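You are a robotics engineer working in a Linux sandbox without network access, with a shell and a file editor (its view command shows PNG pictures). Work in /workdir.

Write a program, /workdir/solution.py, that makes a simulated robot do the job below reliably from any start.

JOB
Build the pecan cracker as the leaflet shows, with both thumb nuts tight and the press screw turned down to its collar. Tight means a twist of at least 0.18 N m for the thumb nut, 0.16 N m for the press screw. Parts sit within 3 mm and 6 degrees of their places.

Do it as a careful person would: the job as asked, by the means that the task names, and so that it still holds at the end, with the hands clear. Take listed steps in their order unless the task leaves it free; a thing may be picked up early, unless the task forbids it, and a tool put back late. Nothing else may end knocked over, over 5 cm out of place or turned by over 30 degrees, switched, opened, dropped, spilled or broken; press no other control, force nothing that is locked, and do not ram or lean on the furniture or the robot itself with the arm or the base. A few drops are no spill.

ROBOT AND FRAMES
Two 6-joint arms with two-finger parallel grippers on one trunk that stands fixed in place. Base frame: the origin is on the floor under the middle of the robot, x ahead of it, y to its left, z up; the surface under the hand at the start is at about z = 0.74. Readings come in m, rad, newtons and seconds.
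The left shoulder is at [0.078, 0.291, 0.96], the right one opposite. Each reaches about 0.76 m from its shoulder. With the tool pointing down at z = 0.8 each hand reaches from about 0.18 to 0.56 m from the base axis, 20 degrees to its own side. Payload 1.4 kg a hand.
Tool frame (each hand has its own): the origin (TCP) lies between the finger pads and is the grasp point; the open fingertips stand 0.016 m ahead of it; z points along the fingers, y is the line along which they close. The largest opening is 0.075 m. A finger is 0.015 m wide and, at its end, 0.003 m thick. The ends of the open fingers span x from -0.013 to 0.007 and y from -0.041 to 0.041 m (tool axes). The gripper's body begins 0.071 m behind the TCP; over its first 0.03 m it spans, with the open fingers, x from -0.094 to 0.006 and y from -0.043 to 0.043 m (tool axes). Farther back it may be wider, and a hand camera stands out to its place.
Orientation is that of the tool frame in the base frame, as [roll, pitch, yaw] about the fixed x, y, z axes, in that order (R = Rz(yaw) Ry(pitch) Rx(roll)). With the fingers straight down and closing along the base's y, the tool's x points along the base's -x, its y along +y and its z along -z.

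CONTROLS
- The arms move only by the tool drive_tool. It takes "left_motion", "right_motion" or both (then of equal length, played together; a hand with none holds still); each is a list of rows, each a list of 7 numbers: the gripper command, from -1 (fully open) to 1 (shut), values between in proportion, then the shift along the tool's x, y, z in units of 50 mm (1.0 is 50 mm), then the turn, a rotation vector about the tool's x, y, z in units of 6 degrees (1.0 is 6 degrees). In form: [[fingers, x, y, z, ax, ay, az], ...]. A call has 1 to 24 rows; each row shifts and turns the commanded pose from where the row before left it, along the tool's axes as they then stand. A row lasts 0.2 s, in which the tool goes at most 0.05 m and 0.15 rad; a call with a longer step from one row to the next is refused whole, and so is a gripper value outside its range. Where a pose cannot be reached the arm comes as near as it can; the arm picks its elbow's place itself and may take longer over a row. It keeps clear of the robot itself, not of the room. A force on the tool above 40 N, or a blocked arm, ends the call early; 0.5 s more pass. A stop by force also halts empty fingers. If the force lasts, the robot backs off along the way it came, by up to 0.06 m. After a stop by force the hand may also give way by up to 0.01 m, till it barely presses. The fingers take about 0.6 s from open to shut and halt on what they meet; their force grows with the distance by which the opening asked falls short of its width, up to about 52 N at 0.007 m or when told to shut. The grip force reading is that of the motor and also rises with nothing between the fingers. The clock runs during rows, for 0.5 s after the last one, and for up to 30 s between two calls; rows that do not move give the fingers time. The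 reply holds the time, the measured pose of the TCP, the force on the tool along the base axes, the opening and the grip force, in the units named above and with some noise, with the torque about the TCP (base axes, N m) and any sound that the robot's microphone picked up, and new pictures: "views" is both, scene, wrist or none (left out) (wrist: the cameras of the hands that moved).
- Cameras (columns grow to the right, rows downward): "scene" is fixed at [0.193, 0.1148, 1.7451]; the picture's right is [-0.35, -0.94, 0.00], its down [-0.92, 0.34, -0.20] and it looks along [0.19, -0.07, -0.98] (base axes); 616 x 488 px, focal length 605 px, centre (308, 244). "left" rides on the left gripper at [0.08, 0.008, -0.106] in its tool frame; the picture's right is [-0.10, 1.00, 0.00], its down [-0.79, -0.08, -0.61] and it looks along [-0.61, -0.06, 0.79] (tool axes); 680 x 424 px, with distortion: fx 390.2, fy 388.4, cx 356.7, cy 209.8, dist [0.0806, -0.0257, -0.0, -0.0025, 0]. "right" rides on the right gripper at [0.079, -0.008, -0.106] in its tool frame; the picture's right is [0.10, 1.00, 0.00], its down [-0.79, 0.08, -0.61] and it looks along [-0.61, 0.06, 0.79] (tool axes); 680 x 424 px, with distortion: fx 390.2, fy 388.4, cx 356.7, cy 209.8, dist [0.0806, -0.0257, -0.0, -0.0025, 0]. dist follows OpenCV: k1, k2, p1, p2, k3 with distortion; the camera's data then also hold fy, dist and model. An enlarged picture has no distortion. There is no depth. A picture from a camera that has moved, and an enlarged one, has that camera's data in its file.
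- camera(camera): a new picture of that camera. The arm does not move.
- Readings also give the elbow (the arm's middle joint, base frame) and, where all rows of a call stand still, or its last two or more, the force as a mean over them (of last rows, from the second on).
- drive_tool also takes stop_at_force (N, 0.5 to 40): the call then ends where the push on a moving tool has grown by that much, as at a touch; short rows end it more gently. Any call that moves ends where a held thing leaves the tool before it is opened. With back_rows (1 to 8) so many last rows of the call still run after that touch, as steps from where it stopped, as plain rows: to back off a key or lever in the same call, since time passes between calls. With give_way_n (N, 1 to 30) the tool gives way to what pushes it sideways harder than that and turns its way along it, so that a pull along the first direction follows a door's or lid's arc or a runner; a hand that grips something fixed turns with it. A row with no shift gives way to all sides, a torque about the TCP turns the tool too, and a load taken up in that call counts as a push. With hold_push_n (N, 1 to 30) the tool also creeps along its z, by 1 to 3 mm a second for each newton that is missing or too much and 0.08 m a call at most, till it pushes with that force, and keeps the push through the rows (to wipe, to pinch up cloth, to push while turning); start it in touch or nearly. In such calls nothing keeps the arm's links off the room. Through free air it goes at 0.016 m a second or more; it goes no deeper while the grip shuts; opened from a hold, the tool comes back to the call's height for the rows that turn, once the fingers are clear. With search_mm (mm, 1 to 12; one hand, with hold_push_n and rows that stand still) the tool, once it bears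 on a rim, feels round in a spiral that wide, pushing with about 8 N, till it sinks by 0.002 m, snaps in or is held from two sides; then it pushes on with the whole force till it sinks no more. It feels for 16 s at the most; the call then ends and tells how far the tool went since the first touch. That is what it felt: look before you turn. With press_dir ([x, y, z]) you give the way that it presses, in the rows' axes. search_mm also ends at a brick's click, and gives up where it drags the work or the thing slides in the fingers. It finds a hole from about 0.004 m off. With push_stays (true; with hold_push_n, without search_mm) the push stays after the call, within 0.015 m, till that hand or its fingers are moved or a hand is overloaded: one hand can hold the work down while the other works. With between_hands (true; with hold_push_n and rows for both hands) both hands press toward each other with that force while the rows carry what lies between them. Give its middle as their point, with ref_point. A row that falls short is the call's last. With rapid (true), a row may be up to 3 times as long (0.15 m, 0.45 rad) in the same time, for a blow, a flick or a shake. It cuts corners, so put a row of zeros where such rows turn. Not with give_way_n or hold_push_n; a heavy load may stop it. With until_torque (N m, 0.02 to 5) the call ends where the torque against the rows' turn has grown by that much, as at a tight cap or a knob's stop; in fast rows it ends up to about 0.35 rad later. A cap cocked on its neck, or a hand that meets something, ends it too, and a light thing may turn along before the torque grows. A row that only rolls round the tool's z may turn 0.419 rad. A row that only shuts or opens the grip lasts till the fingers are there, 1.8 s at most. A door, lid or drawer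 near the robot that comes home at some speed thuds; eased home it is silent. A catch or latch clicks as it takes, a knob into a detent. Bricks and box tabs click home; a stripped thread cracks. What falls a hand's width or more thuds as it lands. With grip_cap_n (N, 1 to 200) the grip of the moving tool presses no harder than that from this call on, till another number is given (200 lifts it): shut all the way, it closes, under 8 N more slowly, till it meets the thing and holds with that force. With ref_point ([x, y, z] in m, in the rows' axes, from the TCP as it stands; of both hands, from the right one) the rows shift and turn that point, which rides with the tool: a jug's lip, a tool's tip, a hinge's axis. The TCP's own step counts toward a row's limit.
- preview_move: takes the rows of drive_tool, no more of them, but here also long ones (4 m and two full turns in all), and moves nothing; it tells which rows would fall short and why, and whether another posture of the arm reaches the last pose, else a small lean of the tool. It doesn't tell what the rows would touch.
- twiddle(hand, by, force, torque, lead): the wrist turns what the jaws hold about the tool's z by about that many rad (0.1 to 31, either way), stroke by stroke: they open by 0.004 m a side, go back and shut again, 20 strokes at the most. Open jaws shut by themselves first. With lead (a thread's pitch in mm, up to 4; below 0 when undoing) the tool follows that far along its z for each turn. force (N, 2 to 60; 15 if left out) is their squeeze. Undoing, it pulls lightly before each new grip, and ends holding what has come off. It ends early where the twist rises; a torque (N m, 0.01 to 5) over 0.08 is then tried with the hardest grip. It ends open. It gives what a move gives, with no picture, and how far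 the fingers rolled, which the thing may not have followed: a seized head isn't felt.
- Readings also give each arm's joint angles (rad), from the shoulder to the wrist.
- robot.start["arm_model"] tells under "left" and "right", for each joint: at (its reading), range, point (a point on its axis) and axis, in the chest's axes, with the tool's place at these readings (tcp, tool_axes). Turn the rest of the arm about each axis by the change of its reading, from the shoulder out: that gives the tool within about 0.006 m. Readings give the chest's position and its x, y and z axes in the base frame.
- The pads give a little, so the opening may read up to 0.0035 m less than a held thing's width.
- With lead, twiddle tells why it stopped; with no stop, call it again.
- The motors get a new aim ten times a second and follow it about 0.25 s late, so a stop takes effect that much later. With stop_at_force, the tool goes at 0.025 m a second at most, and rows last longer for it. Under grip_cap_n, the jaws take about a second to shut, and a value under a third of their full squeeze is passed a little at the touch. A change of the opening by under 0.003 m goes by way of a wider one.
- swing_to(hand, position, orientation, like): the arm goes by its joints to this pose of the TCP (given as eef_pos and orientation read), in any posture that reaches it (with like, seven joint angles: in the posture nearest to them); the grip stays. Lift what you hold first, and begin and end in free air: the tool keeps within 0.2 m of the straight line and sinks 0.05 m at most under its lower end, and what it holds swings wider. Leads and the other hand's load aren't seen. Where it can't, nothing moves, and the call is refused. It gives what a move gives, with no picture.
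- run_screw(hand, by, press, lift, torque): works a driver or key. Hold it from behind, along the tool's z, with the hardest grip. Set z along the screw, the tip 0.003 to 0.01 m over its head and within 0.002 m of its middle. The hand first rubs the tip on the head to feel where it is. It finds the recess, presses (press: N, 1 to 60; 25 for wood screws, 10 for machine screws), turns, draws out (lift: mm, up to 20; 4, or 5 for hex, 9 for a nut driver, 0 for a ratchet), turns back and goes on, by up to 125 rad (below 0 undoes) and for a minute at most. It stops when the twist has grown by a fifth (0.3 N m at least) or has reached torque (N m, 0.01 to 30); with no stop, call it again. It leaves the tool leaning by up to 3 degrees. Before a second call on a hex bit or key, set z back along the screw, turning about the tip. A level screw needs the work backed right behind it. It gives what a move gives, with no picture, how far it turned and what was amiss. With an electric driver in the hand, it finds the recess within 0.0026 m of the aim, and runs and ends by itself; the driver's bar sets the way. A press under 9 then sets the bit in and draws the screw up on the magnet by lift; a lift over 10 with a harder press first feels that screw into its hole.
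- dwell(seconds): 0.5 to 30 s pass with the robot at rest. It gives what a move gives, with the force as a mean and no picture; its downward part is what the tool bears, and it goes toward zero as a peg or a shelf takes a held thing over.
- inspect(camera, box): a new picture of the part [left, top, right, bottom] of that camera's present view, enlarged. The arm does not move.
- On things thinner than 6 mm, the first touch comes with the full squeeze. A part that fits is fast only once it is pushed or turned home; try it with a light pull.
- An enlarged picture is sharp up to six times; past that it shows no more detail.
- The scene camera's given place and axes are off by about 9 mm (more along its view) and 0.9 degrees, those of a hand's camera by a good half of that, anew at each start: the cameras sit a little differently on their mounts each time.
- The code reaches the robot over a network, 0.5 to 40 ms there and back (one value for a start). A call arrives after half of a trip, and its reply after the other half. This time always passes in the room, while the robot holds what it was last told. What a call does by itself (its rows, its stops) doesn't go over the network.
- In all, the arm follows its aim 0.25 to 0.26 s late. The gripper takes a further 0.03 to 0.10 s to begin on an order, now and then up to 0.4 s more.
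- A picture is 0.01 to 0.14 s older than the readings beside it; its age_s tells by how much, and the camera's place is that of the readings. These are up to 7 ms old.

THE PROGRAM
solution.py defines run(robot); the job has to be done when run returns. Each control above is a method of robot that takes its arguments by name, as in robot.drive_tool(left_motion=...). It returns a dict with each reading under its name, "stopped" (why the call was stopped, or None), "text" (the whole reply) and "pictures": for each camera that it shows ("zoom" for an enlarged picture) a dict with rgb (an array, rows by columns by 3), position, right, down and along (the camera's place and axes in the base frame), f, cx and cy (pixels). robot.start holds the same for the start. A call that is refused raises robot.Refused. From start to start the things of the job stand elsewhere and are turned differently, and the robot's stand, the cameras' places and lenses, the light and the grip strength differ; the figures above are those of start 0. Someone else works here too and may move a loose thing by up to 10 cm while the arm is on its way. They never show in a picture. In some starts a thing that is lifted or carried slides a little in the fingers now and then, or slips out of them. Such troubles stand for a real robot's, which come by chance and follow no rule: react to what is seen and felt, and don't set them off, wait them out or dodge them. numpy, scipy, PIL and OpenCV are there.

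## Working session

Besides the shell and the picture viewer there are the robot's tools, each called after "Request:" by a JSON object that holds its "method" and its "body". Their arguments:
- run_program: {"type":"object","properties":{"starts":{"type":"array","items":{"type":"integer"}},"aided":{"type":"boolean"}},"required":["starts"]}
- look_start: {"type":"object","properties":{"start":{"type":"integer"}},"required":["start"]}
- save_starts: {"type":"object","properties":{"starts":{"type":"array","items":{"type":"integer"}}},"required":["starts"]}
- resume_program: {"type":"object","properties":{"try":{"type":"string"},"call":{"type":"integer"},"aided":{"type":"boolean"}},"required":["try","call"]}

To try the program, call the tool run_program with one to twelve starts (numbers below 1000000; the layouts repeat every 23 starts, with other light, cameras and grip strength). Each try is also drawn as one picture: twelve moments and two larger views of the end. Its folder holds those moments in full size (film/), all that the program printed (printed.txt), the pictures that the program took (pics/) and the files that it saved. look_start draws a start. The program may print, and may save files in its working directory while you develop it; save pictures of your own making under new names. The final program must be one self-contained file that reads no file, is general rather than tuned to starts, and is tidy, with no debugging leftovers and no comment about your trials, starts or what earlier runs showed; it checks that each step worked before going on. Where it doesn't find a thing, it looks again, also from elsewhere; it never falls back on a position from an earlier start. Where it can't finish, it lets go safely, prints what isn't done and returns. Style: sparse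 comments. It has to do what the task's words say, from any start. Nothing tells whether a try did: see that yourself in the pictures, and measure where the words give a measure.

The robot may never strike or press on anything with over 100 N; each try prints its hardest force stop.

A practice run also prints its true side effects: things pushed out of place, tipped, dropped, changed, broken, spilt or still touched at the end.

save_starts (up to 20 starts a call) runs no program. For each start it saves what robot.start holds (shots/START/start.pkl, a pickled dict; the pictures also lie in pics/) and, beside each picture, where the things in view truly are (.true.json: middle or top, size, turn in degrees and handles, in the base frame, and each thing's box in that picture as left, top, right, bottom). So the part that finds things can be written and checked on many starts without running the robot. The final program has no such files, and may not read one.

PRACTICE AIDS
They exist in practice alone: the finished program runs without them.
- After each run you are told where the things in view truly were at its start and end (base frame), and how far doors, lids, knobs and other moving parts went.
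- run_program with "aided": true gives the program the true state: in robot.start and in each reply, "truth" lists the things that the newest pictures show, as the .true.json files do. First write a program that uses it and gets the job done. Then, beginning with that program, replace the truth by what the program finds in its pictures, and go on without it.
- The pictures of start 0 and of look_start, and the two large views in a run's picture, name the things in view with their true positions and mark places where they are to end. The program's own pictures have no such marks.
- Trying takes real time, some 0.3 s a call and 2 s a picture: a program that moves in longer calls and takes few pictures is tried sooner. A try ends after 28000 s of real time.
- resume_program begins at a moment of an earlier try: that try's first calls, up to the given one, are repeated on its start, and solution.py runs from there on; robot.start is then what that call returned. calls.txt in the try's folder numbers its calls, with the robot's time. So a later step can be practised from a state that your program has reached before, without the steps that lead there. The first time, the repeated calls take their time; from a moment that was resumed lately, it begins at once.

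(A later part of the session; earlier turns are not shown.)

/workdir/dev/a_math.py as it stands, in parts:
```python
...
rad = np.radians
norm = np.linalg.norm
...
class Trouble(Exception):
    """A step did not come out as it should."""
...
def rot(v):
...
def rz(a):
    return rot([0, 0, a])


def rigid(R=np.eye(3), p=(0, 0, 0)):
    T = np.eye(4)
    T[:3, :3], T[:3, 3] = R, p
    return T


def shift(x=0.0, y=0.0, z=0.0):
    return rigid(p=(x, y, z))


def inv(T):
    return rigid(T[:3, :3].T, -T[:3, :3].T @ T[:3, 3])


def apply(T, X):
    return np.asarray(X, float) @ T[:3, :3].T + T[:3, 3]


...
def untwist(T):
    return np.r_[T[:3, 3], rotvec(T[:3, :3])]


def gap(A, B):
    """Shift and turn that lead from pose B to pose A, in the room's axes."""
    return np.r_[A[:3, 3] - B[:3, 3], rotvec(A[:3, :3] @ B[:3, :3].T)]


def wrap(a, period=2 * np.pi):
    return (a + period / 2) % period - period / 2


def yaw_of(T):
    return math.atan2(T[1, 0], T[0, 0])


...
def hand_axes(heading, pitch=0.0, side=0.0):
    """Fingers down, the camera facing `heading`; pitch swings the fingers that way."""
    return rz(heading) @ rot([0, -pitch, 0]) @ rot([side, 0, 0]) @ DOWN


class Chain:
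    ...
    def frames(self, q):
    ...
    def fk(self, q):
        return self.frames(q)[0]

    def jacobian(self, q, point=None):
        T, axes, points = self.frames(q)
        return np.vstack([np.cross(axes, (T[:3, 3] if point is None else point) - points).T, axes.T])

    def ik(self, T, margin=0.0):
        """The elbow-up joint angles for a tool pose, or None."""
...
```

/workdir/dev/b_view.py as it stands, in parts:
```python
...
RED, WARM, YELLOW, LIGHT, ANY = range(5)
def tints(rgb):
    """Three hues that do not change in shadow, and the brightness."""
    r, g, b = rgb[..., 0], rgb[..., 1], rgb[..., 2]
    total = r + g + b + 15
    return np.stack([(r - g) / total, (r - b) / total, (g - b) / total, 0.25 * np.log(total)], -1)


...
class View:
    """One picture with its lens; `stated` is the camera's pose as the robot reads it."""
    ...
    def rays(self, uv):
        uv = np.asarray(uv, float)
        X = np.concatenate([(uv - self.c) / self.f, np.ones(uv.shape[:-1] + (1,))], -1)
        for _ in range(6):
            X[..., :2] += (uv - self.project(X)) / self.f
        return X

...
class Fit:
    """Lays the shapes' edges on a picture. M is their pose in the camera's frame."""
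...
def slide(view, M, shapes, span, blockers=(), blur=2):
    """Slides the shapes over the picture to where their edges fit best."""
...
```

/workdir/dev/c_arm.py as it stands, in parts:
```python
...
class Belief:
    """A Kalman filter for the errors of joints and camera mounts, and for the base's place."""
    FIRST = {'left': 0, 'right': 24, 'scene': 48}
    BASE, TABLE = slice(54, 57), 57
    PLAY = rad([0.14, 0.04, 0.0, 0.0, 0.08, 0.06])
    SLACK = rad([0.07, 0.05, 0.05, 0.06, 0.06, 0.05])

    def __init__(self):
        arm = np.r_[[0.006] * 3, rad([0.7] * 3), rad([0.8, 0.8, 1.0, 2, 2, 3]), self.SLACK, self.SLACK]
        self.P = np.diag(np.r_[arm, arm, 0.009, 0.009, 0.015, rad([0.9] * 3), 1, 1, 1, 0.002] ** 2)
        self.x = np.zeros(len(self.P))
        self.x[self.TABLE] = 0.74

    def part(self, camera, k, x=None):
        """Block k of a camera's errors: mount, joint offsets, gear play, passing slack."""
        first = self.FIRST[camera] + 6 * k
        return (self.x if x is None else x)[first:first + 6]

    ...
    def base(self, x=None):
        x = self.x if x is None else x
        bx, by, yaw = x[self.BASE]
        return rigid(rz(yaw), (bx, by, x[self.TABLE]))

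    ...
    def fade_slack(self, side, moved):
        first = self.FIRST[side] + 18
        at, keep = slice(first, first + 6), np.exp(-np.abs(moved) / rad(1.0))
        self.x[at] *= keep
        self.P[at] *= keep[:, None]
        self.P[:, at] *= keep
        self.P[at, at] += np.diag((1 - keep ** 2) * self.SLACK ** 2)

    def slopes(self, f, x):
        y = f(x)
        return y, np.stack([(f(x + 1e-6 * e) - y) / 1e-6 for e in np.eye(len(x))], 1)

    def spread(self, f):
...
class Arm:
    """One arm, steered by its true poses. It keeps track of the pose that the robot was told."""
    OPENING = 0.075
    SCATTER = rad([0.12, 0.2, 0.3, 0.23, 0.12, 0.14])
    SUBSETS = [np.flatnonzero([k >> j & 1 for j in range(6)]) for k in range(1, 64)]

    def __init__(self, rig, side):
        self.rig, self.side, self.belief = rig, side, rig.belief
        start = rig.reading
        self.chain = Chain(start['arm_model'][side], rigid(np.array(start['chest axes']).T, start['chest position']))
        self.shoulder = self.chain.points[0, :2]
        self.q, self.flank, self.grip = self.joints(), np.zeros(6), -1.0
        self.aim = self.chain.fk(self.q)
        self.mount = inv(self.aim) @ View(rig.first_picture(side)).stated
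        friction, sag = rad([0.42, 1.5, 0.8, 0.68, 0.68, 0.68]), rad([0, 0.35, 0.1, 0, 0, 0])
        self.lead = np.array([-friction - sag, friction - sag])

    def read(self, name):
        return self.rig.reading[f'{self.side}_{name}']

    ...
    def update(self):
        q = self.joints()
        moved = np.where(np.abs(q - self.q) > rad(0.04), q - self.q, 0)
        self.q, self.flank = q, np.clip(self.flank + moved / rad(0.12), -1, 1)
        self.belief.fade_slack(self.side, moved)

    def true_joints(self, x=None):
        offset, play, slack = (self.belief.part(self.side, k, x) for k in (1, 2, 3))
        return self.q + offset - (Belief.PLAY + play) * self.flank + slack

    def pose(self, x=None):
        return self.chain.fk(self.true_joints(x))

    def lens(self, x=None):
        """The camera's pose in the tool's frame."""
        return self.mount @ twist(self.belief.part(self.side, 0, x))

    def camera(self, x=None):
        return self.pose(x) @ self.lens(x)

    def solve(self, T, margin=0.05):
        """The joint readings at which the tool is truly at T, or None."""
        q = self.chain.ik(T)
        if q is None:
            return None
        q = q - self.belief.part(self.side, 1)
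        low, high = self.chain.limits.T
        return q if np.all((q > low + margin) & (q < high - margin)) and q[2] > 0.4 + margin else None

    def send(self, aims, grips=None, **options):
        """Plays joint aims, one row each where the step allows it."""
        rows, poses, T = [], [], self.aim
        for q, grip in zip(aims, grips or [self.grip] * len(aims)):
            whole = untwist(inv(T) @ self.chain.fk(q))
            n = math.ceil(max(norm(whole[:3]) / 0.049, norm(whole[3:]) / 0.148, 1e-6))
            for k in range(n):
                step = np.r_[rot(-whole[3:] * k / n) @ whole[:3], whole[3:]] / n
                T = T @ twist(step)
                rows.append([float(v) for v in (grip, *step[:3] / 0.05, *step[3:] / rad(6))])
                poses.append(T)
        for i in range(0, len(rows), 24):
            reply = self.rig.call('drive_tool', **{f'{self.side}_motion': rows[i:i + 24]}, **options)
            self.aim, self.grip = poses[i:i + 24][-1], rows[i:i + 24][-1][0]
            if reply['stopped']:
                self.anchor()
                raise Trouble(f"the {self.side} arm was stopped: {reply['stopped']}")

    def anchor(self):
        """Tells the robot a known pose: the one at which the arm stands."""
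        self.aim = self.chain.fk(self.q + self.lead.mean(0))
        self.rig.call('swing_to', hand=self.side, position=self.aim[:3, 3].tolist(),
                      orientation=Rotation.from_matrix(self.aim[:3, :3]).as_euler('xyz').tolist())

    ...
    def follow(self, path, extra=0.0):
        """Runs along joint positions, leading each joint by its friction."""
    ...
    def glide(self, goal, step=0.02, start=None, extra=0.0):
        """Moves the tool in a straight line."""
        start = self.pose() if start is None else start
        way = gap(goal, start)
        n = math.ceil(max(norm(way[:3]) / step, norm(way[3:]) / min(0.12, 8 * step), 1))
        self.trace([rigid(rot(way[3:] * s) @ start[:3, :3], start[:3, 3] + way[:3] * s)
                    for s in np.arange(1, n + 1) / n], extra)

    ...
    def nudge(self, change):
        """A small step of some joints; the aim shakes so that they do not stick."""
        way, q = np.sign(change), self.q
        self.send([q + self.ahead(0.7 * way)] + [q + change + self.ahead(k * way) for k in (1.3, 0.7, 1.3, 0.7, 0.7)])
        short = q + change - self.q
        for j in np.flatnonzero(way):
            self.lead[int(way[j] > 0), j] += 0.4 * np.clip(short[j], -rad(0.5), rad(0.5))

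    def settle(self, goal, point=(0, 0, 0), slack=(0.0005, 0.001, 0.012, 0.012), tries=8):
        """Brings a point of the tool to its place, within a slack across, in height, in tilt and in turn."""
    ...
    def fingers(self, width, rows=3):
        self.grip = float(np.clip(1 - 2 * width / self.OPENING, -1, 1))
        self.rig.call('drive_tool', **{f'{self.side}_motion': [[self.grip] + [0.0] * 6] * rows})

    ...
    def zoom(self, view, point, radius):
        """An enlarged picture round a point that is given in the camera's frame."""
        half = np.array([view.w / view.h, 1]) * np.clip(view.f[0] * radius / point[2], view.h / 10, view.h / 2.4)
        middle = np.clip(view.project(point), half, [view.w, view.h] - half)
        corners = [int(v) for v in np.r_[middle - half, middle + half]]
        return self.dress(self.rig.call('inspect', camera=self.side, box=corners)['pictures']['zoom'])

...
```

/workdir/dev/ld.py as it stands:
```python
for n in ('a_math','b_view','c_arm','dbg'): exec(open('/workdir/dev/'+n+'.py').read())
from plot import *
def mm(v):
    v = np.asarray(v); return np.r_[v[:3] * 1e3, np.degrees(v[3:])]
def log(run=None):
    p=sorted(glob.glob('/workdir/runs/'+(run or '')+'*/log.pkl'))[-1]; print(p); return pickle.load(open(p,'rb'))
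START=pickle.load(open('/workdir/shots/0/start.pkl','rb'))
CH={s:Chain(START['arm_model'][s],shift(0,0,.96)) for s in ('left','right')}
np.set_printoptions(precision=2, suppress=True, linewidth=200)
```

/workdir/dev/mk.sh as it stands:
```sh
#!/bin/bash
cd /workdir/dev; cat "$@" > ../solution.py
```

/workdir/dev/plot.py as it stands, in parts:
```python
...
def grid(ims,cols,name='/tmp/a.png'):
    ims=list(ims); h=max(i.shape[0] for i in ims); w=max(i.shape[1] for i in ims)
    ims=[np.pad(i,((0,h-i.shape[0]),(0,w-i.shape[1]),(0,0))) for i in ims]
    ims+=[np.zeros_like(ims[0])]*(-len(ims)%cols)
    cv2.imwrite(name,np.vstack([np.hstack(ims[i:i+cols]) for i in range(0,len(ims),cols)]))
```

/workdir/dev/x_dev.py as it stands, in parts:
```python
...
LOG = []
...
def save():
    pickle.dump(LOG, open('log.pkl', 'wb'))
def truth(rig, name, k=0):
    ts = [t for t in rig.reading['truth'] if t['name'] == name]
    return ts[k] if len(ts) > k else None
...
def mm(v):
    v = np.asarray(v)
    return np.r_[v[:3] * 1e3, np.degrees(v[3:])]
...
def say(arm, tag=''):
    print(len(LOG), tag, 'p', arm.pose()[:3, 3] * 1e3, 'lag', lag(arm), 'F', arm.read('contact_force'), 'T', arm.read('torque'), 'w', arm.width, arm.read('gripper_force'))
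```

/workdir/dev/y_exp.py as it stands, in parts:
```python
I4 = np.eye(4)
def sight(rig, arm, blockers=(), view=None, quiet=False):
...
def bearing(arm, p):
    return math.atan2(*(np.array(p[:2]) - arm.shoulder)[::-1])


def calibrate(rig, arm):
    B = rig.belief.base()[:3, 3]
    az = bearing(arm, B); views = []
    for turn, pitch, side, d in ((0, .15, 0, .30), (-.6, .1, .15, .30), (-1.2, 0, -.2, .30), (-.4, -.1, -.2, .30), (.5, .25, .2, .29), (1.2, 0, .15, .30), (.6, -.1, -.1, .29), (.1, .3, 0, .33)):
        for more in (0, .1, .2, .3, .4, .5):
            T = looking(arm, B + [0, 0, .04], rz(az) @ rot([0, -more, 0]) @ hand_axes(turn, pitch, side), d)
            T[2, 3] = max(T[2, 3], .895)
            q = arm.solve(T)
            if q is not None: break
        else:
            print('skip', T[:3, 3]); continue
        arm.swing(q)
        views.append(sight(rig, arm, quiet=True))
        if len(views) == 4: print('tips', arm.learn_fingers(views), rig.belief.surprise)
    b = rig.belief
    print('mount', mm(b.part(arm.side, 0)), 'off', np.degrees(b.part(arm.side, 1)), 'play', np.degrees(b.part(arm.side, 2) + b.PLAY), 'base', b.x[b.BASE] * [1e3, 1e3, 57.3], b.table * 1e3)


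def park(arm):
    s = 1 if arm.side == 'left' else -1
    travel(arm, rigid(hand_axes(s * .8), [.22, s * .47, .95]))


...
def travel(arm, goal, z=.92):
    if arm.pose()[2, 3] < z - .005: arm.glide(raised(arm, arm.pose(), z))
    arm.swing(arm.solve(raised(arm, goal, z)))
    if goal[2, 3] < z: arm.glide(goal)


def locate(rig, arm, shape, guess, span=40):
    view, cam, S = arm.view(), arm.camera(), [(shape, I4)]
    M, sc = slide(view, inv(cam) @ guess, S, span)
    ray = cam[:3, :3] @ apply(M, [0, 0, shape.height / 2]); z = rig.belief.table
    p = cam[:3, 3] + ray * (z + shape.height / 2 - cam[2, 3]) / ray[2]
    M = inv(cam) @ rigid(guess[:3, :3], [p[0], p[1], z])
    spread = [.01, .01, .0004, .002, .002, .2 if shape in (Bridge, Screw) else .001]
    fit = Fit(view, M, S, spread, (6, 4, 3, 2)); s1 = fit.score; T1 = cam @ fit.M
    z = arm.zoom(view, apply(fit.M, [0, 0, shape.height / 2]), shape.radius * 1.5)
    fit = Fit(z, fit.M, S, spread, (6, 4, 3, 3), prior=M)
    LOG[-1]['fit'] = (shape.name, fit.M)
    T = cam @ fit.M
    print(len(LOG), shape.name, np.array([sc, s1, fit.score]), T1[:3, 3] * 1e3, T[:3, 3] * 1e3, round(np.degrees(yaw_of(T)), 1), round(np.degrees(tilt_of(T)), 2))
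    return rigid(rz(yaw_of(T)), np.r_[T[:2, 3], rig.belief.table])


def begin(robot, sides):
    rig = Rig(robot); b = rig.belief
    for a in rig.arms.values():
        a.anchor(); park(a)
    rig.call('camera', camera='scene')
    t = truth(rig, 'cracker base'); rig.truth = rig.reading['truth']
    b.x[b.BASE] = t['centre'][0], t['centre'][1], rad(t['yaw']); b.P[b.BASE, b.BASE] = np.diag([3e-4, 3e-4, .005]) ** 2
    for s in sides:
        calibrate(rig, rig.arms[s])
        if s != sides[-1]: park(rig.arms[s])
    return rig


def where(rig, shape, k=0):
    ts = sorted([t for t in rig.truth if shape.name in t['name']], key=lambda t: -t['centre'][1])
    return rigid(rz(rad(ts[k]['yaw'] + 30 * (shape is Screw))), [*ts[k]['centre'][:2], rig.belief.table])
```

```bash
cd /workdir/dev; python3 - <<'E'
s=open('c_arm.py').read()
s=s.replace("""    FIRST = {'left': 0, 'right': 24, 'scene': 48}
    BASE, TABLE = slice(54, 57), 57
""","""    FIRST = {'left': 0, 'right': 30, 'scene': 60}
    BASE, TABLE = slice(66, 69), 69
    FLEX = rad([0, 3, 1, 7, 7, 0])
""")
s=s.replace("rad([0.8, 0.8, 1.0, 2, 2, 3]), self.SLACK, self.SLACK]","rad([0.8, 1, 1, 2, 2, 3]), self.SLACK, self.SLACK, self.FLEX / 2]").replace("1, 1, 1, 0.002]","1, 1, 1, 0.004]")
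s=s.replace("gear play, passing slack.","gear play, passing slack, flex.")
s=s.replace("""    def true_joints(self, x=None):
        offset, play, slack = (self.belief.part(self.side, k, x) for k in (1, 2, 3))
        return self.q + offset - (Belief.PLAY + play) * self.flank + slack
""","""    def levers(self, q):
        \"\"\"By how much the hand's weight has a longer lever on each joint than usual.\"\"\"
        T, axes, points = self.chain.frames(q)
        d = apply(T, [-0.044, 0, -0.12]) - points
        return axes[:, 1] * d[:, 0] - axes[:, 0] * d[:, 1] - [0, 0.4, 0.3, 0.04, 0, 0]

    def offsets(self, levers, x=None):
        return self.belief.part(self.side, 1, x) + (Belief.FLEX + self.belief.part(self.side, 4, x)) * levers

    def true_joints(self, x=None):
        play, slack = (self.belief.part(self.side, k, x) for k in (2, 3))
        return self.q + self.offsets(self.load, x) - (Belief.PLAY + play) * self.flank + slack
""")
s=s.replace("        q = q - self.belief.part(self.side, 1)\n","        q = q - self.offsets(self.levers(q))\n")
s=s.replace("        self.belief.fade_slack(self.side, moved)\n","        self.load = self.levers(q)\n        self.belief.fade_slack(self.side, moved)\n")
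s=s.replace("        self.aim = self.chain.fk(self.q)\n","        self.aim, self.load = self.chain.fk(self.q), self.levers(self.q)\n")
s=s.replace("""            if reply['stopped']:
                self.anchor()
                raise Trouble(f"the {self.side} arm was stopped: {reply['stopped']}")""","""            if reply['stopped'] or 'out of reach' in reply['text']:
                self.anchor()
                raise Trouble(f"the {self.side} arm did not get there: {reply['stopped'] or 'out of reach'}")""")
s=s.replace("""    def slopes(self, f, x):
        y = f(x)
        return y, np.stack([(f(x + 1e-6 * e) - y) / 1e-6 for e in np.eye(len(x))], 1)
""","""    def slopes(self, f, x):
        y = f(x)
        return y, np.stack([(f(x + 1e-6 * e) - y) / 1e-6 for e in np.eye(len(x))], 1)
""")
open('c_arm.py','w').write(s)
s=open('y_exp.py').read()
a=s.index('def locate'); b=s.index('def begin')
s=s[:a]+'''def measure(arm, shape, M, spread, span=0, view=None, blockers=()):
    view, S = view or arm.view(), [(shape, I4)]; prior = M
    if span:
        M, sc = slide(view, M, S, span)
        prior = rigid(prior[:3, :3], M[:3, 3])
    spread = np.array(spread)
    if not shape.period: spread[5] = .001
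    fit = Fit(view, prior, S, spread, (8, 6, 4, 3, 2), blockers); s1 = fit.score
    z = arm.zoom(view, apply(fit.M, [0, 0, shape.height / 2]), max(shape.radius * 1.5, shape.height * .62))
    n = 5 if shape is Nut else 1; turns = [rigid(rz(k * np.pi / 12 / n)) for k in range(n)]
    fit = max((Fit(z, fit.M @ t, S, spread, (12, 8, 5, 3, 3), blockers, prior @ t) for t in turns), key=lambda f: f.score)
    LOG[-1]['fit'] = (shape.name, fit.M); fit.s1 = s1
    return fit


def locate(rig, arm, shape, guess, span=40):
    cam = arm.camera()
    fit = measure(arm, shape, inv(cam) @ guess, [.01, .01, .004, .006, .006, .2], span)
    T = cam @ fit.M
    print(len(LOG), shape.name, np.array([fit.s1, fit.score]), T[:3, 3] * 1e3, round(np.degrees(yaw_of(T)), 1), np.degrees(T[:2, 2]))
    return rigid(rz(yaw_of(T)), T[:3, 3])


def in_hand(arm, shape, H, span=0):
    L = arm.lens()
    fit = measure(arm, shape, inv(L) @ H, [.003, .003, .003, .04, .04, .1], span)
    H2 = L @ fit.M
    print(len(LOG), 'held', np.array([fit.s1, fit.score]), 'H', H2[:3, 3] * 1e3, 'change', mm(gap(H2, H)), arm.width, arm.read('gripper_force'))
    return H2


TIP = {Cup: .011, Bridge: .0175, Nut: .004, Screw: .058}
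def grasp_pose(shape, W, R):
    low = max((R @ [x, 0, .007])[2] * -1 for x in (-.007, .0065))
    return rigid(R, W[:3, 3] + [0, 0, TIP[shape] + low] - R @ [0, 0, .009])


def pick(rig, arm, shape, W, R):
    arm.fingers(.065 if shape is Screw else .048, 1)
    travel(arm, shift(z=.035) @ grasp_pose(shape, W, R))
    W = locate(rig, arm, shape, W)
    Gp = grasp_pose(shape, W, R)
    arm.glide(shift(z=.004) @ Gp, .008)
    W = locate(rig, arm, shape, W, 0)
    Gp = grasp_pose(shape, W, R); n = len(LOG)
    r = arm.settle(Gp, slack=(.0007, .0007, .008, .03)); print('settled', len(LOG) - n, round(r, 2), mm(gap(arm.pose(), Gp)))
    H = inv(arm.pose()) @ W
    arm.fingers(0, 5); say(arm, 'shut')
    H = in_hand(arm, shape, inv(arm.pose()) @ W)
    arm.glide(shift(z=.03) @ arm.pose(), .006)
    return in_hand(arm, shape, H)


def hover(arm, goal, height):
    q = arm.chain.ik(goal); q[1] += height / arm.chain.jacobian(q)[2, 1]
    return arm.chain.fk(q)


def align(rig, arm, shape, H, target, blockers=(), height=.004, turn=.03):
    """target(): pose of the part at first touch"""
    for k in range(5):
        sight(rig, arm, [*blockers, (shape, arm.pose() @ H)])
        Gp = hover(arm, target() @ inv(H), height); n = len(LOG)
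        r = arm.settle(Gp, H[:3, 3], (.0004, .0012, .008, turn))
        print('  align', len(LOG) - n, round(r, 2), mm(gap(arm.pose() @ H, Gp @ H)))
        if len(LOG) == n: break


def land(arm, down):
    q = arm.q.copy(); d = np.zeros(6); d[1] = -down / arm.chain.jacobian(q)[2, 1]
    arm.follow([q + d * s for s in np.linspace(0, 1, 6)[1:]])


'''+s[b:]
open('y_exp.py','w').write(s)
E
cat > e8.py <<'E'

def rel(rig, arm, H):
    return mm(untwist(inv(rig.belief.base()) @ arm.pose() @ H))[:5]


def run(robot):
    try:
        rig = begin(robot, ['right', 'left']); L, R = rig.arms['left'], rig.arms['right']; b = rig.belief
        arm = L; yaw = b.x[b.BASE][2]; az = bearing(arm, b.base()[:3, 3])
        head = az + wrap(yaw + np.pi / 2 - az, np.pi)
        W = where(rig, Cup); H = pick(rig, arm, Cup, W, hand_axes(bearing(arm, W[:3, 3]) + .5))
        def turned(T):
            return T @ rigid(rz(yaw_of(rigid(hand_axes(head)) @ H) - yaw))
        target = lambda: turned(b.base() @ shift(z=.025))
        travel(arm, shift(z=.11) @ target() @ inv(H)); sight(rig, arm, [(Cup, arm.pose() @ H)])
        arm.glide(shift(z=.008) @ target() @ inv(H), .01); H = in_hand(arm, Cup, H)
        align(rig, arm, Cup, H, target)
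        land(arm, .008); print('landed', rel(rig, arm, H)); say(arm)
        arm.glide(shift(z=-.011) @ target() @ inv(H), .002); print('down', rel(rig, arm, H)); say(arm)
        arm.glide(shift(z=-.017) @ target() @ inv(H), .002); print('down', rel(rig, arm, H)); say(arm)
        in_hand(arm, Cup, H)
        arm.fingers(.04, 4); arm.glide(shift(z=.12) @ arm.pose(), .01); sight(rig, arm, [(Cup, b.base() @ shift(z=.018))]); print(truth(rig, 'anvil cup'))

        W = where(rig, Bridge); az = bearing(arm, W[:3, 3]); h0 = az + wrap(yaw_of(W) + np.pi / 2 - az, np.pi)
        H = pick(rig, arm, Bridge, W, hand_axes(h0))
        flip = round(wrap(yaw_of(rigid(hand_axes(head)) @ H) - yaw) / np.pi) * np.pi
        target = lambda: b.base() @ rigid(rz(flip), [0, 0, .1165])
        fixed = [(Cup, b.base() @ shift(z=.018))]
        travel(arm, shift(z=.02) @ target() @ inv(H)); H = in_hand(arm, Bridge, H); sight(rig, arm, fixed + [(Bridge, arm.pose() @ H)])
        arm.glide(shift(z=.006) @ target() @ inv(H), .004)
        align(rig, arm, Bridge, H, target, fixed, turn=.006)
        land(arm, .008); print('landed', rel(rig, arm, H)); say(arm)
        arm.glide(shift(z=-.028) @ target() @ inv(H), .003); print('down', rel(rig, arm, H)); say(arm)
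        arm.glide(shift(z=-.034) @ target() @ inv(H), .003); print('down', rel(rig, arm, H)); say(arm)
        in_hand(arm, Bridge, H)
        arm.fingers(.045, 4); arm.glide(shift(z=.03) @ arm.pose(), .01); fixed.append((Bridge, b.base() @ shift(z=.0905))); sight(rig, arm, fixed); print(truth(rig, 'cracker bridge'))
        park(arm)

        arm = R; W = where(rig, Nut, 0); H = pick(rig, arm, Nut, W, hand_axes(bearing(arm, W[:3, 3]) - .3))
        sx = min((-1, 1), key=lambda s: norm(apply(b.base(), [s * .06, 0, 0])[:2] - arm.shoulder))
        head = bearing(arm, apply(b.base(), [sx * .06, 0, 0])) + 1.2
        target = lambda: turned(b.base() @ shift(sx * .06, 0, .117))
        travel(arm, shift(z=.025) @ target() @ inv(H)); H = in_hand(arm, Nut, H); sight(rig, arm, fixed + [(Nut, arm.pose() @ H)])
        arm.glide(shift(z=.006) @ target() @ inv(H), .004)
        align(rig, arm, Nut, H, target, fixed)
        for k in range(3):
            land(arm, .009); print('landed', rel(rig, arm, H)); say(arm)
        in_hand(arm, Nut, H); sight(rig, arm, fixed + [(Nut, arm.pose() @ H)]); print(rel(rig, arm, H))
        pickle.dump(dict(x=b.x, P=b.P, H=H, sx=sx, arms={s: dict(aim=a.aim, lead=a.lead, flank=a.flank, grip=a.grip, mount=a.mount) for s, a in rig.arms.items()}), open('state.pkl', 'wb'))
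    finally:
        save()
E
./mk.sh a_math.py b_view.py c_arm.py x_dev.py y_exp.py e8.py
```

```text
(no output)
```

Request:
{"method": "run_program", "body": {"starts": [3], "aided": true}}

```text
start 3: the program crashed; ended at 338 s after 209 calls; force stops 0; side effects: none; picture: runs/011_start3/film.png
truly, at the start (base frame, m): cracker base middle [0.376, -0.011, 0.798], turned -49.0 degrees; anvil cup middle [0.201, 0.083, 0.753], turned 128.0 degrees; cracker bridge middle [0.443, 0.168, 0.752], turned -139.0 degrees; thumb nut middle [0.526, -0.187, 0.748], turned -115.0 degrees; thumb nut middle [0.205, -0.056, 0.748], turned 88.0 degrees; press screw middle [0.217, -0.194, 0.777], turned 120.0 degrees; oak block middle [0.405, -0.24, 0.76], turned -90.0 degrees; cracker leaflet middle [0.639, 0.132, 0.873], turned -87.0 degrees
truly, at the end (base frame, m): cracker base middle [0.376, -0.011, 0.798], turned -49.0 degrees; anvil cup middle [0.377, -0.011, 0.774], turned -158.0 degrees; cracker bridge middle [0.462, 0.15, 0.752], turned -137.0 degrees; thumb nut middle [0.526, -0.187, 0.748], turned -115.0 degrees; thumb nut middle [0.205, -0.056, 0.748], turned 88.0 degrees; press screw middle [0.217, -0.194, 0.777], turned 120.0 degrees; oak block middle [0.405, -0.24, 0.76], turned -90.0 degrees; sprig block middle [0.525, 0.73, 0.753], turned -90.0 degrees
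2  0.03] True 2.0
  align 8 11.18 [-3.05  2.19  2.65  0.49 -0.22 -0.03]
187 sight left 0.9 178 [-0.33  0.01 -0.33 -0.06  0.08 -0.09] True 1.3
  align 8 2.24 [-0.7   0.01 -1.33 -0.2  -0.66 -0.02]
landed [-9.65 -2.03 86.61 -0.22  3.36]
196  p [366.88  -4.89 857.38] lag [ 0.28  1.18  0.74 -0.6   0.66  0.04] F [-1.8, 0.8, 1.6] T [-0.01, 0.06, -0.02] w 0.0 37.2
down [-6.47 -0.95 79.7  -0.14  1.36]
197  p [369.06  -5.88 850.39] lag [-0.29 -2.19  1.42 -1.1  -0.72 -0.7 ] F [5.8, -5.0, -0.5] T [0.07, -0.01, 0.06] w 0.0 37.6
down [ 3.87  0.67 83.9   0.48 -0.52]
198  p [376.1  -12.21 854.46] lag [ 0.28 -0.42  0.33 -1.46 -0.01 -0.48] F [-2.0, 2.4, 0.0] T [0.05, 0.01, 0.04] w 0.0 37.6
200 held [0.19 0.25] H [-4.84 -3.48 26.97] change [-3.35  0.26 -2.28  0.51  1.27  0.6 ] 0.0 37.6
203 sight left 0.85 161 [ 0.5  -0.51  0.28 -0.15 -0.14 -0.03] True 2.2
{'name': 'cracker bridge', 'centre': [0.462, 0.15, 0.752], 'size': [0.154, 0.03, 0.024], 'yaw': -137.0, 'tilt': 0, 'foot_top_z': [0.74, 0.764]}
Traceback (most recent call last):
  File "solution.py", line 997, in run
    arm = R; W = where(rig, Nut, 0); H = pick(rig, arm, Nut, W, hand_axes(bearing(arm, W[:3, 3]) - .3))
                                         ~~~~^^^^^^^^^^^^^^^^^^^^^^^^^^^^^^^^^^^^^^^^^^^^^^^^^^^^^^^^^^
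  File "solution.py", line 909, in pick
    travel(arm, shift(z=.035) @ grasp_pose(shape, W, R))
    ~~~~~~^^^^^^^^^^^^^^^^^^^^^^^^^^^^^^^^^^^^^^^^^^^^^^
  File "solution.py", line 867, in travel
    if goal[2, 3] < z: arm.glide(goal)
                       ~~~~~~~~~^^^^^^
  File "solution.py", line 696, in glide
    self.trace([rigid(rot(way[3:] * s) @ start[:3, :3], start[:3, 3] + way[:3] * s)
    ~~~~~~~~~~^^^^^^^^^^^^^^^^^^^^^^^^^^^^^^^^^^^^^^^^^^^^^^^^^^^^^^^^^^^^^^^^^^^^^
  File "solution.py", line 689, in trace
    self.follow(path, extra)
    ~~~~~~~~~~~^^^^^^^^^^^^^
  File "solution.py", line 683, in follow
    self.send(aims + aims[-1:])
    ~~~~~~~~~^^^^^^^^^^^^^^^^^^
  File "solution.py", line 662, in send
    raise Trouble(f"the {self.side} arm did not get there: {reply['stopped'] or 'out of reach'}")
<run_path>.Trouble: the right arm did not get there: out of reach
```

```bash
cd /workdir/runs/011_start3; cut -c1-200 printed.txt | head -64; cd ../../dev; python3 - <<'E'
exec(open('ld.py').read())
L=log('011')
print([x for x in L[-2]['r']['text'].split('\n') if 'reach' in x], L[-2]['arms']['right']['cam'][:3,3], L[-2]['arms']['right']['pose'][:3,3])
ims=[l['pics']['zoom']['rgb'][::2,::2,::-1] for l in L if l['name']=='inspect']
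grid(ims,4)
E
```

```text
tips True 2.0370610198263153
mount [ 1.59  6.38  2.79  0.22 -0.02  0.35] off [-0.32  0.3  -0.12  0.88  0.24  0.9 ] play [0.18 0.04 0.02 0.08 0.05 0.08] base [375.92 -11.05 -49.07] 740.0915522964798
tips True 8.094284837879746
mount [ -2.99  -0.11 -11.19   0.28   0.14   0.04] off [ 0.76 -1.69  1.12 -1.42 -0.15 -1.79] play [0.1  0.06 0.01 0.04 0.06 0.06] base [376.36 -11.45 -49.51] 746.3144845993875
43 anvil cup [0.02 0.01] [218.04  87.08 753.4 ] 128.0 [-0. -0.]
46 anvil cup [0.05 0.03] [218.05  87.07 753.36] 128.0 [ 0. -0.]
settled 8 5.32 [-0.65 -1.85  2.95  0.02  0.63 -0.87]
55 shut p [216.63  84.06 783.46] lag [-0.13  2.05  0.28 -2.19  2.48 -0.47] F [-0.9, 1.0, 8.8] T [-0.12, 0.01, -0.01] w 0.0249 53.2
57 held [0.06 0.  ] H [-0.12  3.68 30.06] change [-0. -0.  0.  0.  0. -0.] 0.0249 53.2
60 held [0.36 0.2 ] H [ 0.33  0.06 28.32] change [ 0.45 -3.62 -1.73 -0.35  0.03 -0.  ] 0.0249 52.8
64 sight left 0.92 301 [ 0.71 -1.85  0.52 -0.27  0.22 -0.11] True 14.4
67 held [0.36 0.24] H [-0.07  0.47 27.46] change [-0.4   0.41 -0.87  0.21 -0.06  0.  ] 0.0249 53.0
68 sight left 0.78 248 [ 1.91 -1.34  0.01  0.01  0.08 -0.1 ] True 14.9
  align 8 11.87 [ 5.47 -3.68  5.76 -1.2  -0.28 -2.95]
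77 sight left 0.66 248 [ 0.79 -2.22 -0.3  -0.14  0.18 -0.1 ] True 23.1
  align 8 11.19 [ 4.54 -4.69  6.05 -0.15 -0.19 -1.41]
86 sight left 0.81 247 [-0.23 -1.42 -0.2   0.01  0.3  -0.17] True 15.7
  align 8 9.26 [ 3.98 -3.7   5.29 -0.87 -0.2   0.34]
95 sight left 0.8 249 [-1.08 -0.36 -1.02  0.18  0.32 -0.12] True 11.9
  align 8 10.09 [ 4.57 -3.78  5.78 -0.78 -0.52 -0.44]
104 sight left 0.8 246 [-0.48  0.3  -0.49  0.1   0.2  -0.01] True 5.0
  align 8 10.46 [ 4.45 -4.18  5.55 -0.4   0.06 -0.75]
landed [ 8.25  0.63 34.16 -0.03 -0.64]
113  p [382.8  -17.13 802.61] lag [ 0.39  6.16  2.22 -2.95  1.88  0.18] F [-4.2, 5.6, 18.5] T [0.01, -0.19, 0.05] w 0.0249 53.0
down [ 6.59  0.58 32.56  1.51 -1.49]
114  p [381.19 -15.38 801.  ] lag [ 0.19  6.86  3.64 -3.94  4.27  1.1 ] F [2.2, 1.5, 24.4] T [-0.02, 0.12, -0.06] w 0.0249 52.7
down [ 6.83 -0.3  31.67  1.4  -1.7 ]
115  p [380.73 -16.07 800.1 ] lag [ 1.35  8.28  3.99 -4.79  4.47  0.28] F [-0.5, 5.0, 28.0] T [-0.04, 0.15, 0.02] w 0.0249 52.9
117 held [0.45 0.25] H [-1.19 -0.53 27.47] change [-1.12 -0.99  0.01 -0.63  0.36 -0.01] 0.0249 52.9
120 sight left 0.87 265 [ 0.79  0.74 -0.01 -0.14 -0.1   0.11] True 6.2
{'name': 'anvil cup', 'centre': [0.377, -0.011, 0.774], 'size': [0.028, 0.028, 0.026], 'yaw': -158.0, 'tilt': 15, 'foot_top_z': [0.758, 0.79]}
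126 bridge [0.94 0.91] [445.07 162.79 741.37] -139.9 [ 0.07 -0.03]
129 bridge [0.21 0.15] [445.1  164.65 741.38] -142.7 [-0.01  0.03]
settled 8 3.11 [ 0.51  0.15 -1.39 -0.41 -0.61 -1.31]
138 shut p [446.05 167.02 774.16] lag [ 0.05 -0.63  0.81 -1.05 -0.5  -0.37] F [2.1, -0.6, 0.0] T [0.06, 0.0, 0.02] w 0.0 37.6
140 held [0.13 0.11] H [-1.76 -2.66 31.63] change [-0.79 -0.1  -1.14 -0.44 -0.45 -0.09] 0.0 37.6
143 held [0.2  0.35] H [-1.15 -2.19 30.17] change [ 0.61  0.47 -1.46  0.32 -0.39 -5.  ] 0.0 37.5
148 held [0.11 0.11] H [-1.49 -3.74 29.25] change [-0.34 -1.55 -0.93  0.16  0.46 -0.93] 0.0 36.7
149 sight left 0.92 191 [-0.09  0.78  1.23 -0.12  0.03 -0.04] True 12.0
151 sight left 0.91 176 [ 0.52 -0.93  0.65 -0.11 -0.12 -0.23] True 5.1
  align 8 6.32 [ 0.12  2.46 -1.67  0.58 -0.99  0.02]
160 sight left 0.93 178 [-0.03  0.08 -0.35 -0.08  0.05 -0.02] True 1.0
  align 8 44.46 [ -3.06   2.91 -42.63   2.81   2.72  -0.03]
169 sight left 0.87 165 [ 0.85 -0.5   0.95 -0.16 -0.04 -0.  ] True 7.7
  align 8 5.16 [ 0.96  1.46 -2.33  0.63 -0.47 -0.14]
178 sight left 0.93 177 [ 0.56  0.08 -0.15 -0.08 -0.02  0.03] True 2.0
  align 8 11.18 [-3.05  2.19  2.65  0.49 -0.22 -0.03]
187 sight left 0.9 178 [-0.33  0.01 -0.33 -0.06  0.08 -0.09] True 1.3
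  align 8 2.24 [-0.7   0.01 -1.33 -0.2  -0.66 -0.02]
landed [-9.65 -2.03 86.61 -0.22  3.36]
196  p [366.88  -4.89 857.38] lag [ 0.28  1.18  0.74 -0.6   0.66  0.04] F [-1.8, 0.8, 1.6] T [-0.01, 0.06, -0.02] w 0.0 37.2
down [-6.47 -0.95 79.7  -0.14  1.36]
197  p [369.06  -5.88 850.39] lag [-0.29 -2.19  1.42 -1.1  -0.72 -0.7 ] F [5.8, -5.0, -0.5] T [0.07, -0.01, 0.06] w 0.0 37.6
down [ 3.87  0.67 83.9   0.48 -0.52]
198  p [376.1  -12.21 854.46] lag [ 0.28 -0.42  0.33 -1.46 -0.01 -0.48] F [-2.0, 2.4, 0.0] T [0.05, 0.01, 0.04] w 0.0 37.6
200 held [0.19 0.25] H [-4.84 -3.48 26.97] change [-3.35  0.26 -2.28  0.51  1.27  0.6 ] 0.0 37.6
203 sight left 0.85 161 [ 0.5  -0.51  0.28 -0.15 -0.14 -0.03] True 2.2
{'name': 'cracker bridge', 'centre': [0.462, 0.15, 0.752], 'size': [0.154, 0.03, 0.024], 'yaw': -137.0, 'tilt': 0, 'foot_top_z': [0.74, 0.764]}
Traceback (most recent call last):
  File "solution.py", line 997, in run
/workdir/runs/011_start3/log.pkl
["right hand out of reach, approached as far as the arm can: row 7 (row 7: the arm would meet the robot's body; short by 0.007 m and 0.0 rad)"] [ 0.15 -0.11  0.93] [ 0.2  -0.06  0.82]
```

View /tmp/a.png

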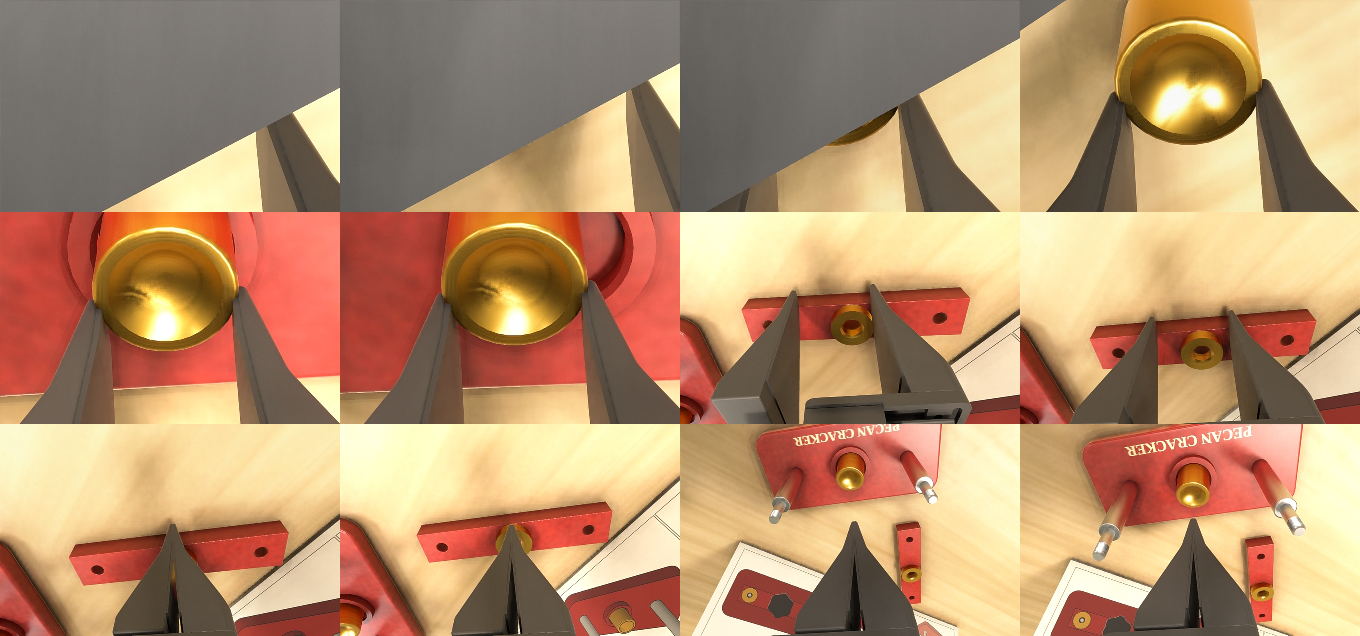

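```bash
cd /workdir/dev; python3 - <<'E'
exec(open('ld.py').read())
out=[]; ims=[]
for run,idx in (('011',(41,44,55,58)),('010',(46,49))):
    L=log(run)
    for i in idx:
        l=L[i]; s=l['kw'].get('camera'); v=View(l['pics'][s]); cam=l['arms'][s]['cam']; ims.append(l['pics'][s]['rgb'][...,::-1])
        F=tints(cv2.GaussianBlur(v.img,(0,0),1))[...,WARM]
        for u in (150,300,450):
            k=np.argmax(F[:,u]>.12)
            if k>3:
                d=cam[:3,:3]@v.rays(np.array([u,k])); n=np.array([d[2],-d[0]])/norm(d[[0,2]]); out.append((*n,n@cam[[0,2],3]))
        print(run,i,cam[:3,3]*1e3)
o=np.array(out); x=np.linalg.lstsq(o[:,:2],o[:,2],rcond=None)[0]; print(x*1e3,(o[:,:2]@x-o[:,2])*1e3)
grid([cv2.resize(i,None,fx=.6,fy=.6) for i in ims]+[cv2.resize(cv2.imread(f'../shots/{k}/pics/000_scene.png'),None,fx=.52,fy=.52) for k in (1,4,11)],3)
E
```

```text
/workdir/runs/011_start3/log.pkl
011 41 [127.28 129.29 922.26]
011 44 [143.95 133.12 899.28]
011 55 [145.92 132.23 899.12]
011 58 [146.36 133.18 928.54]
/workdir/runs/010_start9/log.pkl
010 46 [ 145.16 -149.78  884.46]
010 49 [ 153.61 -198.46  871.66]
[167.06 862.  ] [ 0.16  0.61  0.45  0.39  0.66  0.48  0.18  8.78  0.4  -1.16 -0.69 -0.25 -1.3  -1.26 -1.3  -2.87 -3.01 -0.42]
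```

View /tmp/a.png

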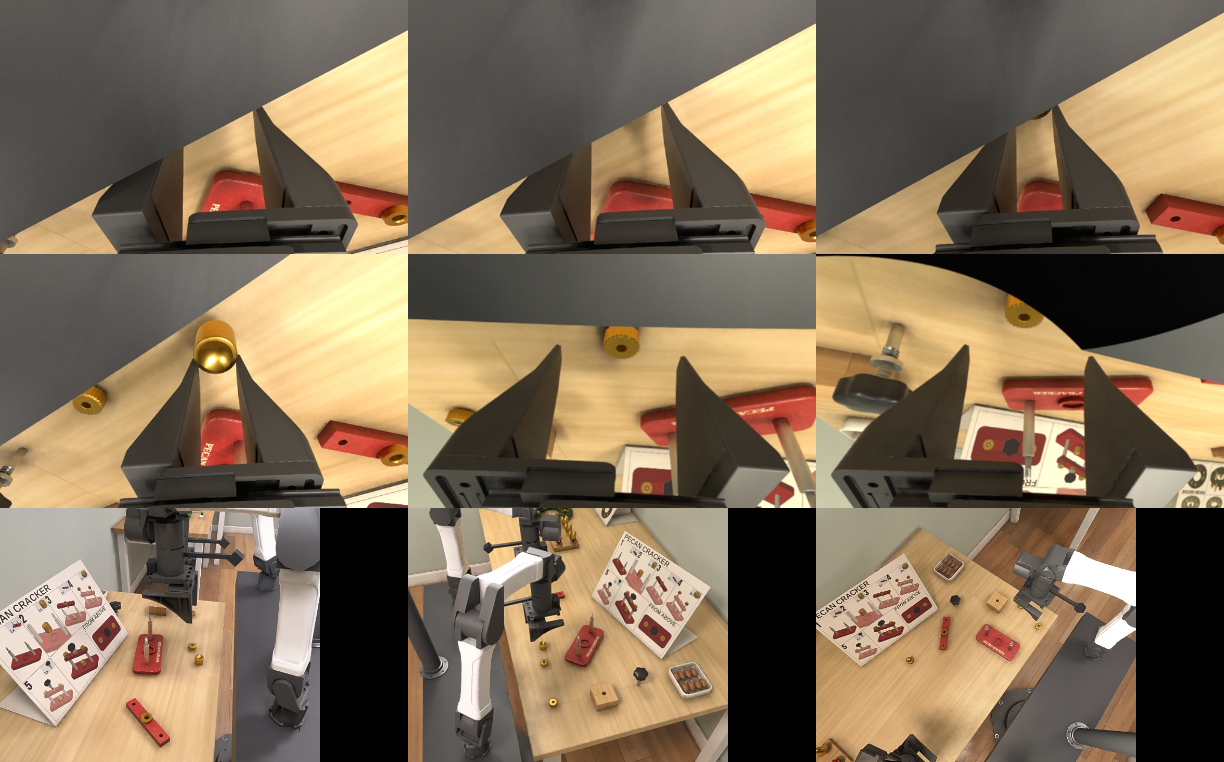

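```bash
cd /workdir/dev; python3 - <<'E'
s=open('c_arm.py').read()
s=s.replace("""    FIRST = {'left': 0, 'right': 30, 'scene': 60}
    BASE, TABLE = slice(66, 69), 69
""","""    FIRST = {'left': 0, 'right': 33, 'scene': 66}
    BASE, TABLE = slice(72, 75), 75
""")
s=s.replace("self.SLACK, self.SLACK, self.FLEX / 2]","self.SLACK, self.SLACK, self.FLEX / 2,\n                    0.002, 0.002, 0.003]").replace("1, 1, 1, 0.004]","1, 1, 1, 0.002]")
s=s.replace("passing slack, flex.","passing slack, flex, root.")
s=s.replace("""        return self.chain.fk(self.true_joints(x))
""","""        return shift(*self.belief.part(self.side, 5, x)[:3]) @ self.chain.fk(self.true_joints(x))
""")
s=s.replace("""        q = self.chain.ik(T)
        if q is None:""","""        q = self.chain.ik(shift(*-self.belief.part(self.side, 5)[:3]) @ T)
        if q is None:""")
s=s.replace("""        friction, sag = rad([0.42, 1.5, 0.8, 0.68, 0.68, 0.68]), rad([0, 0.35, 0.1, 0, 0, 0])
        self.lead = np.array([-friction - sag, friction - sag])
""","""        self.lead = self.LEAD.copy()
""")
s=s.replace("""    SCATTER =""","""    FRICTION = rad([0.42, 1.5, 0.8, 0.65, 0.68, 0.62])
    LEAD = np.array([-FRICTION, FRICTION]) - rad([0, 0.35, 0.1, 0, 0, 0])
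    SCATTER =""")
s=s.replace("""np.clip(short[j], -rad(0.5), rad(0.5))
""","""np.clip(short[j], -rad(0.5), rad(0.5))
        self.lead = np.clip(self.lead, self.LEAD - 0.45 * self.FRICTION, self.LEAD + 0.45 * self.FRICTION)
""")
open('c_arm.py','w').write(s)
s=open('y_exp.py').read()
s=s.replace("""    q = arm.chain.ik(goal); q[1] += height / arm.chain.jacobian(q)[2, 1]
    return arm.chain.fk(q)""","""    J = arm.chain.jacobian(arm.true_joints(), goal[:3, 3])[:, 1]
    v = J * height / J[2]
    return rigid(rot(v[3:]) @ goal[:3, :3], goal[:3, 3] + v[:3])""")
s=s.replace("'base', b.x[b.BASE]","'root', b.part(arm.side, 5)[:3] * 1e3, 'base', b.x[b.BASE]")
open('y_exp.py','w').write(s)
s=open('e8.py').read()
a=s.index("        W = where(rig, Cup)"); b=s.index("        W = where(rig, Bridge)")
s=s[:a]+'''        def turned(T):
            return T @ rigid(rz(yaw_of(rigid(hand_axes(head)) @ H) - yaw))
        def touch(arm):
            B = b.base(); h = bearing(arm, B[:3, 3]); h += wrap(yaw + np.pi / 2 - h, np.pi)
            T = rigid(hand_axes(h), B[:3, 3] + rz(h) @ [-.11, 0, .026]); Ht = shift(z=.016)
            travel(arm, shift(z=.04) @ T); sight(rig, arm); arm.glide(T, .005); sight(rig, arm); print('above', rel(rig, arm, Ht))
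            for k in range(2):
                land(arm, .014); print('touch', rel(rig, arm, Ht)); say(arm)
            sight(rig, arm); print('seen', rel(rig, arm, Ht))
'''+s[b:]
s=s.replace("fixed = [(Cup, b.base() @ shift(z=.018))]","fixed = []").replace("bearing(arm, W[:3, 3]) - .3","bearing(arm, W[:3, 3]) + 1.1")
open('e8.py','w').write(s)
E
./mk.sh a_math.py b_view.py c_arm.py x_dev.py y_exp.py e8.py
```

```text
(no output)
```

Request:
{"method": "run_program", "body": {"starts": [3], "aided": true}}

```text
start 3: the program crashed; ended at 189 s after 113 calls; force stops 0; side effects: none; picture: runs/012_start3/film.png
truly, at the start (base frame, m): cracker base middle [0.376, -0.011, 0.798], turned -49.0 degrees; anvil cup middle [0.201, 0.083, 0.753], turned 128.0 degrees; cracker bridge middle [0.443, 0.168, 0.752], turned -139.0 degrees; thumb nut middle [0.526, -0.187, 0.748], turned -115.0 degrees; thumb nut middle [0.205, -0.056, 0.748], turned 88.0 degrees; press screw middle [0.217, -0.194, 0.777], turned 120.0 degrees; oak block middle [0.405, -0.24, 0.76], turned -90.0 degrees; cracker leaflet middle [0.639, 0.132, 0.873], turned -87.0 degrees
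truly, at the end (base frame, m): cracker base middle [0.376, -0.011, 0.798], turned -49.0 degrees; anvil cup middle [0.201, 0.083, 0.753], turned 128.0 degrees; cracker bridge middle [0.376, -0.012, 0.843], turned -49.0 degrees; thumb nut middle [0.526, -0.187, 0.748], turned -115.0 degrees; thumb nut middle [0.205, -0.056, 0.748], turned 88.0 degrees; oak block middle [0.405, -0.24, 0.76], turned -90.0 degrees
64 [-1.72  1.42 -2.75  0.41 -0.22 -0.04]
90 sight left 0.97 205 [ 0.38 -0.83 -0.15 -0.09  0.04 -0.06] True 4.6
  align 8 2.08 [ 0.38 -0.26 -0.18 -0.12 -0.75  0.06]
landed [ -0.03   0.02 113.56   0.49  -0.24]
99  p [375.27 -11.25 887.45] lag [-0.05  1.28 -0.26  0.17 -0.36 -0.12] F [-1.0, 1.5, -0.4] T [0.02, 0.03, 0.03] w 0.0283 53.3
down [ -0.57  -0.62 105.69  -0.42  -0.36]
100  p [374.79 -10.86 879.59] lag [-0.23  2.31  2.46 -3.09 -0.43 -0.56] F [3.9, -2.5, 11.4] T [0.37, 0.15, -0.04] w 0.0283 53.1
down [ -0.68  -0.42 104.83  -0.3   -0.44]
101  p [374.79 -10.65 878.73] lag [ 0.34  2.83  2.92 -3.88  0.84  0.26] F [4.6, -1.7, 14.5] T [0.33, 0.15, -0.04] w 0.0283 53.3
103 held [0.86 0.84] H [-0.27  0.15 33.63] change [-0.25  0.27  0.06 -0.64 -0.16  0.23] 0.0283 53.3
106 sight left 0.92 147 [ 0.1   0.28 -0.21 -0.13 -0.05  0.01] True 1.1
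{'name': 'cracker bridge', 'centre': [0.376, -0.012, 0.843], 'size': [0.154, 0.03, 0.024], 'yaw': -49.0, 'tilt': 0, 'foot_top_z': [0.831, 0.855]}
Traceback (most recent call last):
  File "solution.py", line 997, in run
    arm = R; W = where(rig, Nut, 0); H = pick(rig, arm, Nut, W, hand_axes(bearing(arm, W[:3, 3]) + 1.1))
                                         ~~~~^^^^^^^^^^^^^^^^^^^^^^^^^^^^^^^^^^^^^^^^^^^^^^^^^^^^^^^^^^^
  File "solution.py", line 912, in pick
    travel(arm, shift(z=.035) @ grasp_pose(shape, W, R))
    ~~~~~~^^^^^^^^^^^^^^^^^^^^^^^^^^^^^^^^^^^^^^^^^^^^^^
  File "solution.py", line 870, in travel
    if goal[2, 3] < z: arm.glide(goal)
                       ~~~~~~~~~^^^^^^
  File "solution.py", line 698, in glide
    self.trace([rigid(rot(way[3:] * s) @ start[:3, :3], start[:3, 3] + way[:3] * s)
    ~~~~~~~~~~^^^^^^^^^^^^^^^^^^^^^^^^^^^^^^^^^^^^^^^^^^^^^^^^^^^^^^^^^^^^^^^^^^^^^
  File "solution.py", line 691, in trace
    self.follow(path, extra)
    ~~~~~~~~~~~^^^^^^^^^^^^^
  File "solution.py", line 685, in follow
    self.send(aims + aims[-1:])
    ~~~~~~~~~^^^^^^^^^^^^^^^^^^
  File "solution.py", line 664, in send
    raise Trouble(f"the {self.side} arm did not get there: {reply['stopped'] or 'out of reach'}")
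<run_path>.Trouble: the right arm did not get there: out of reach
```

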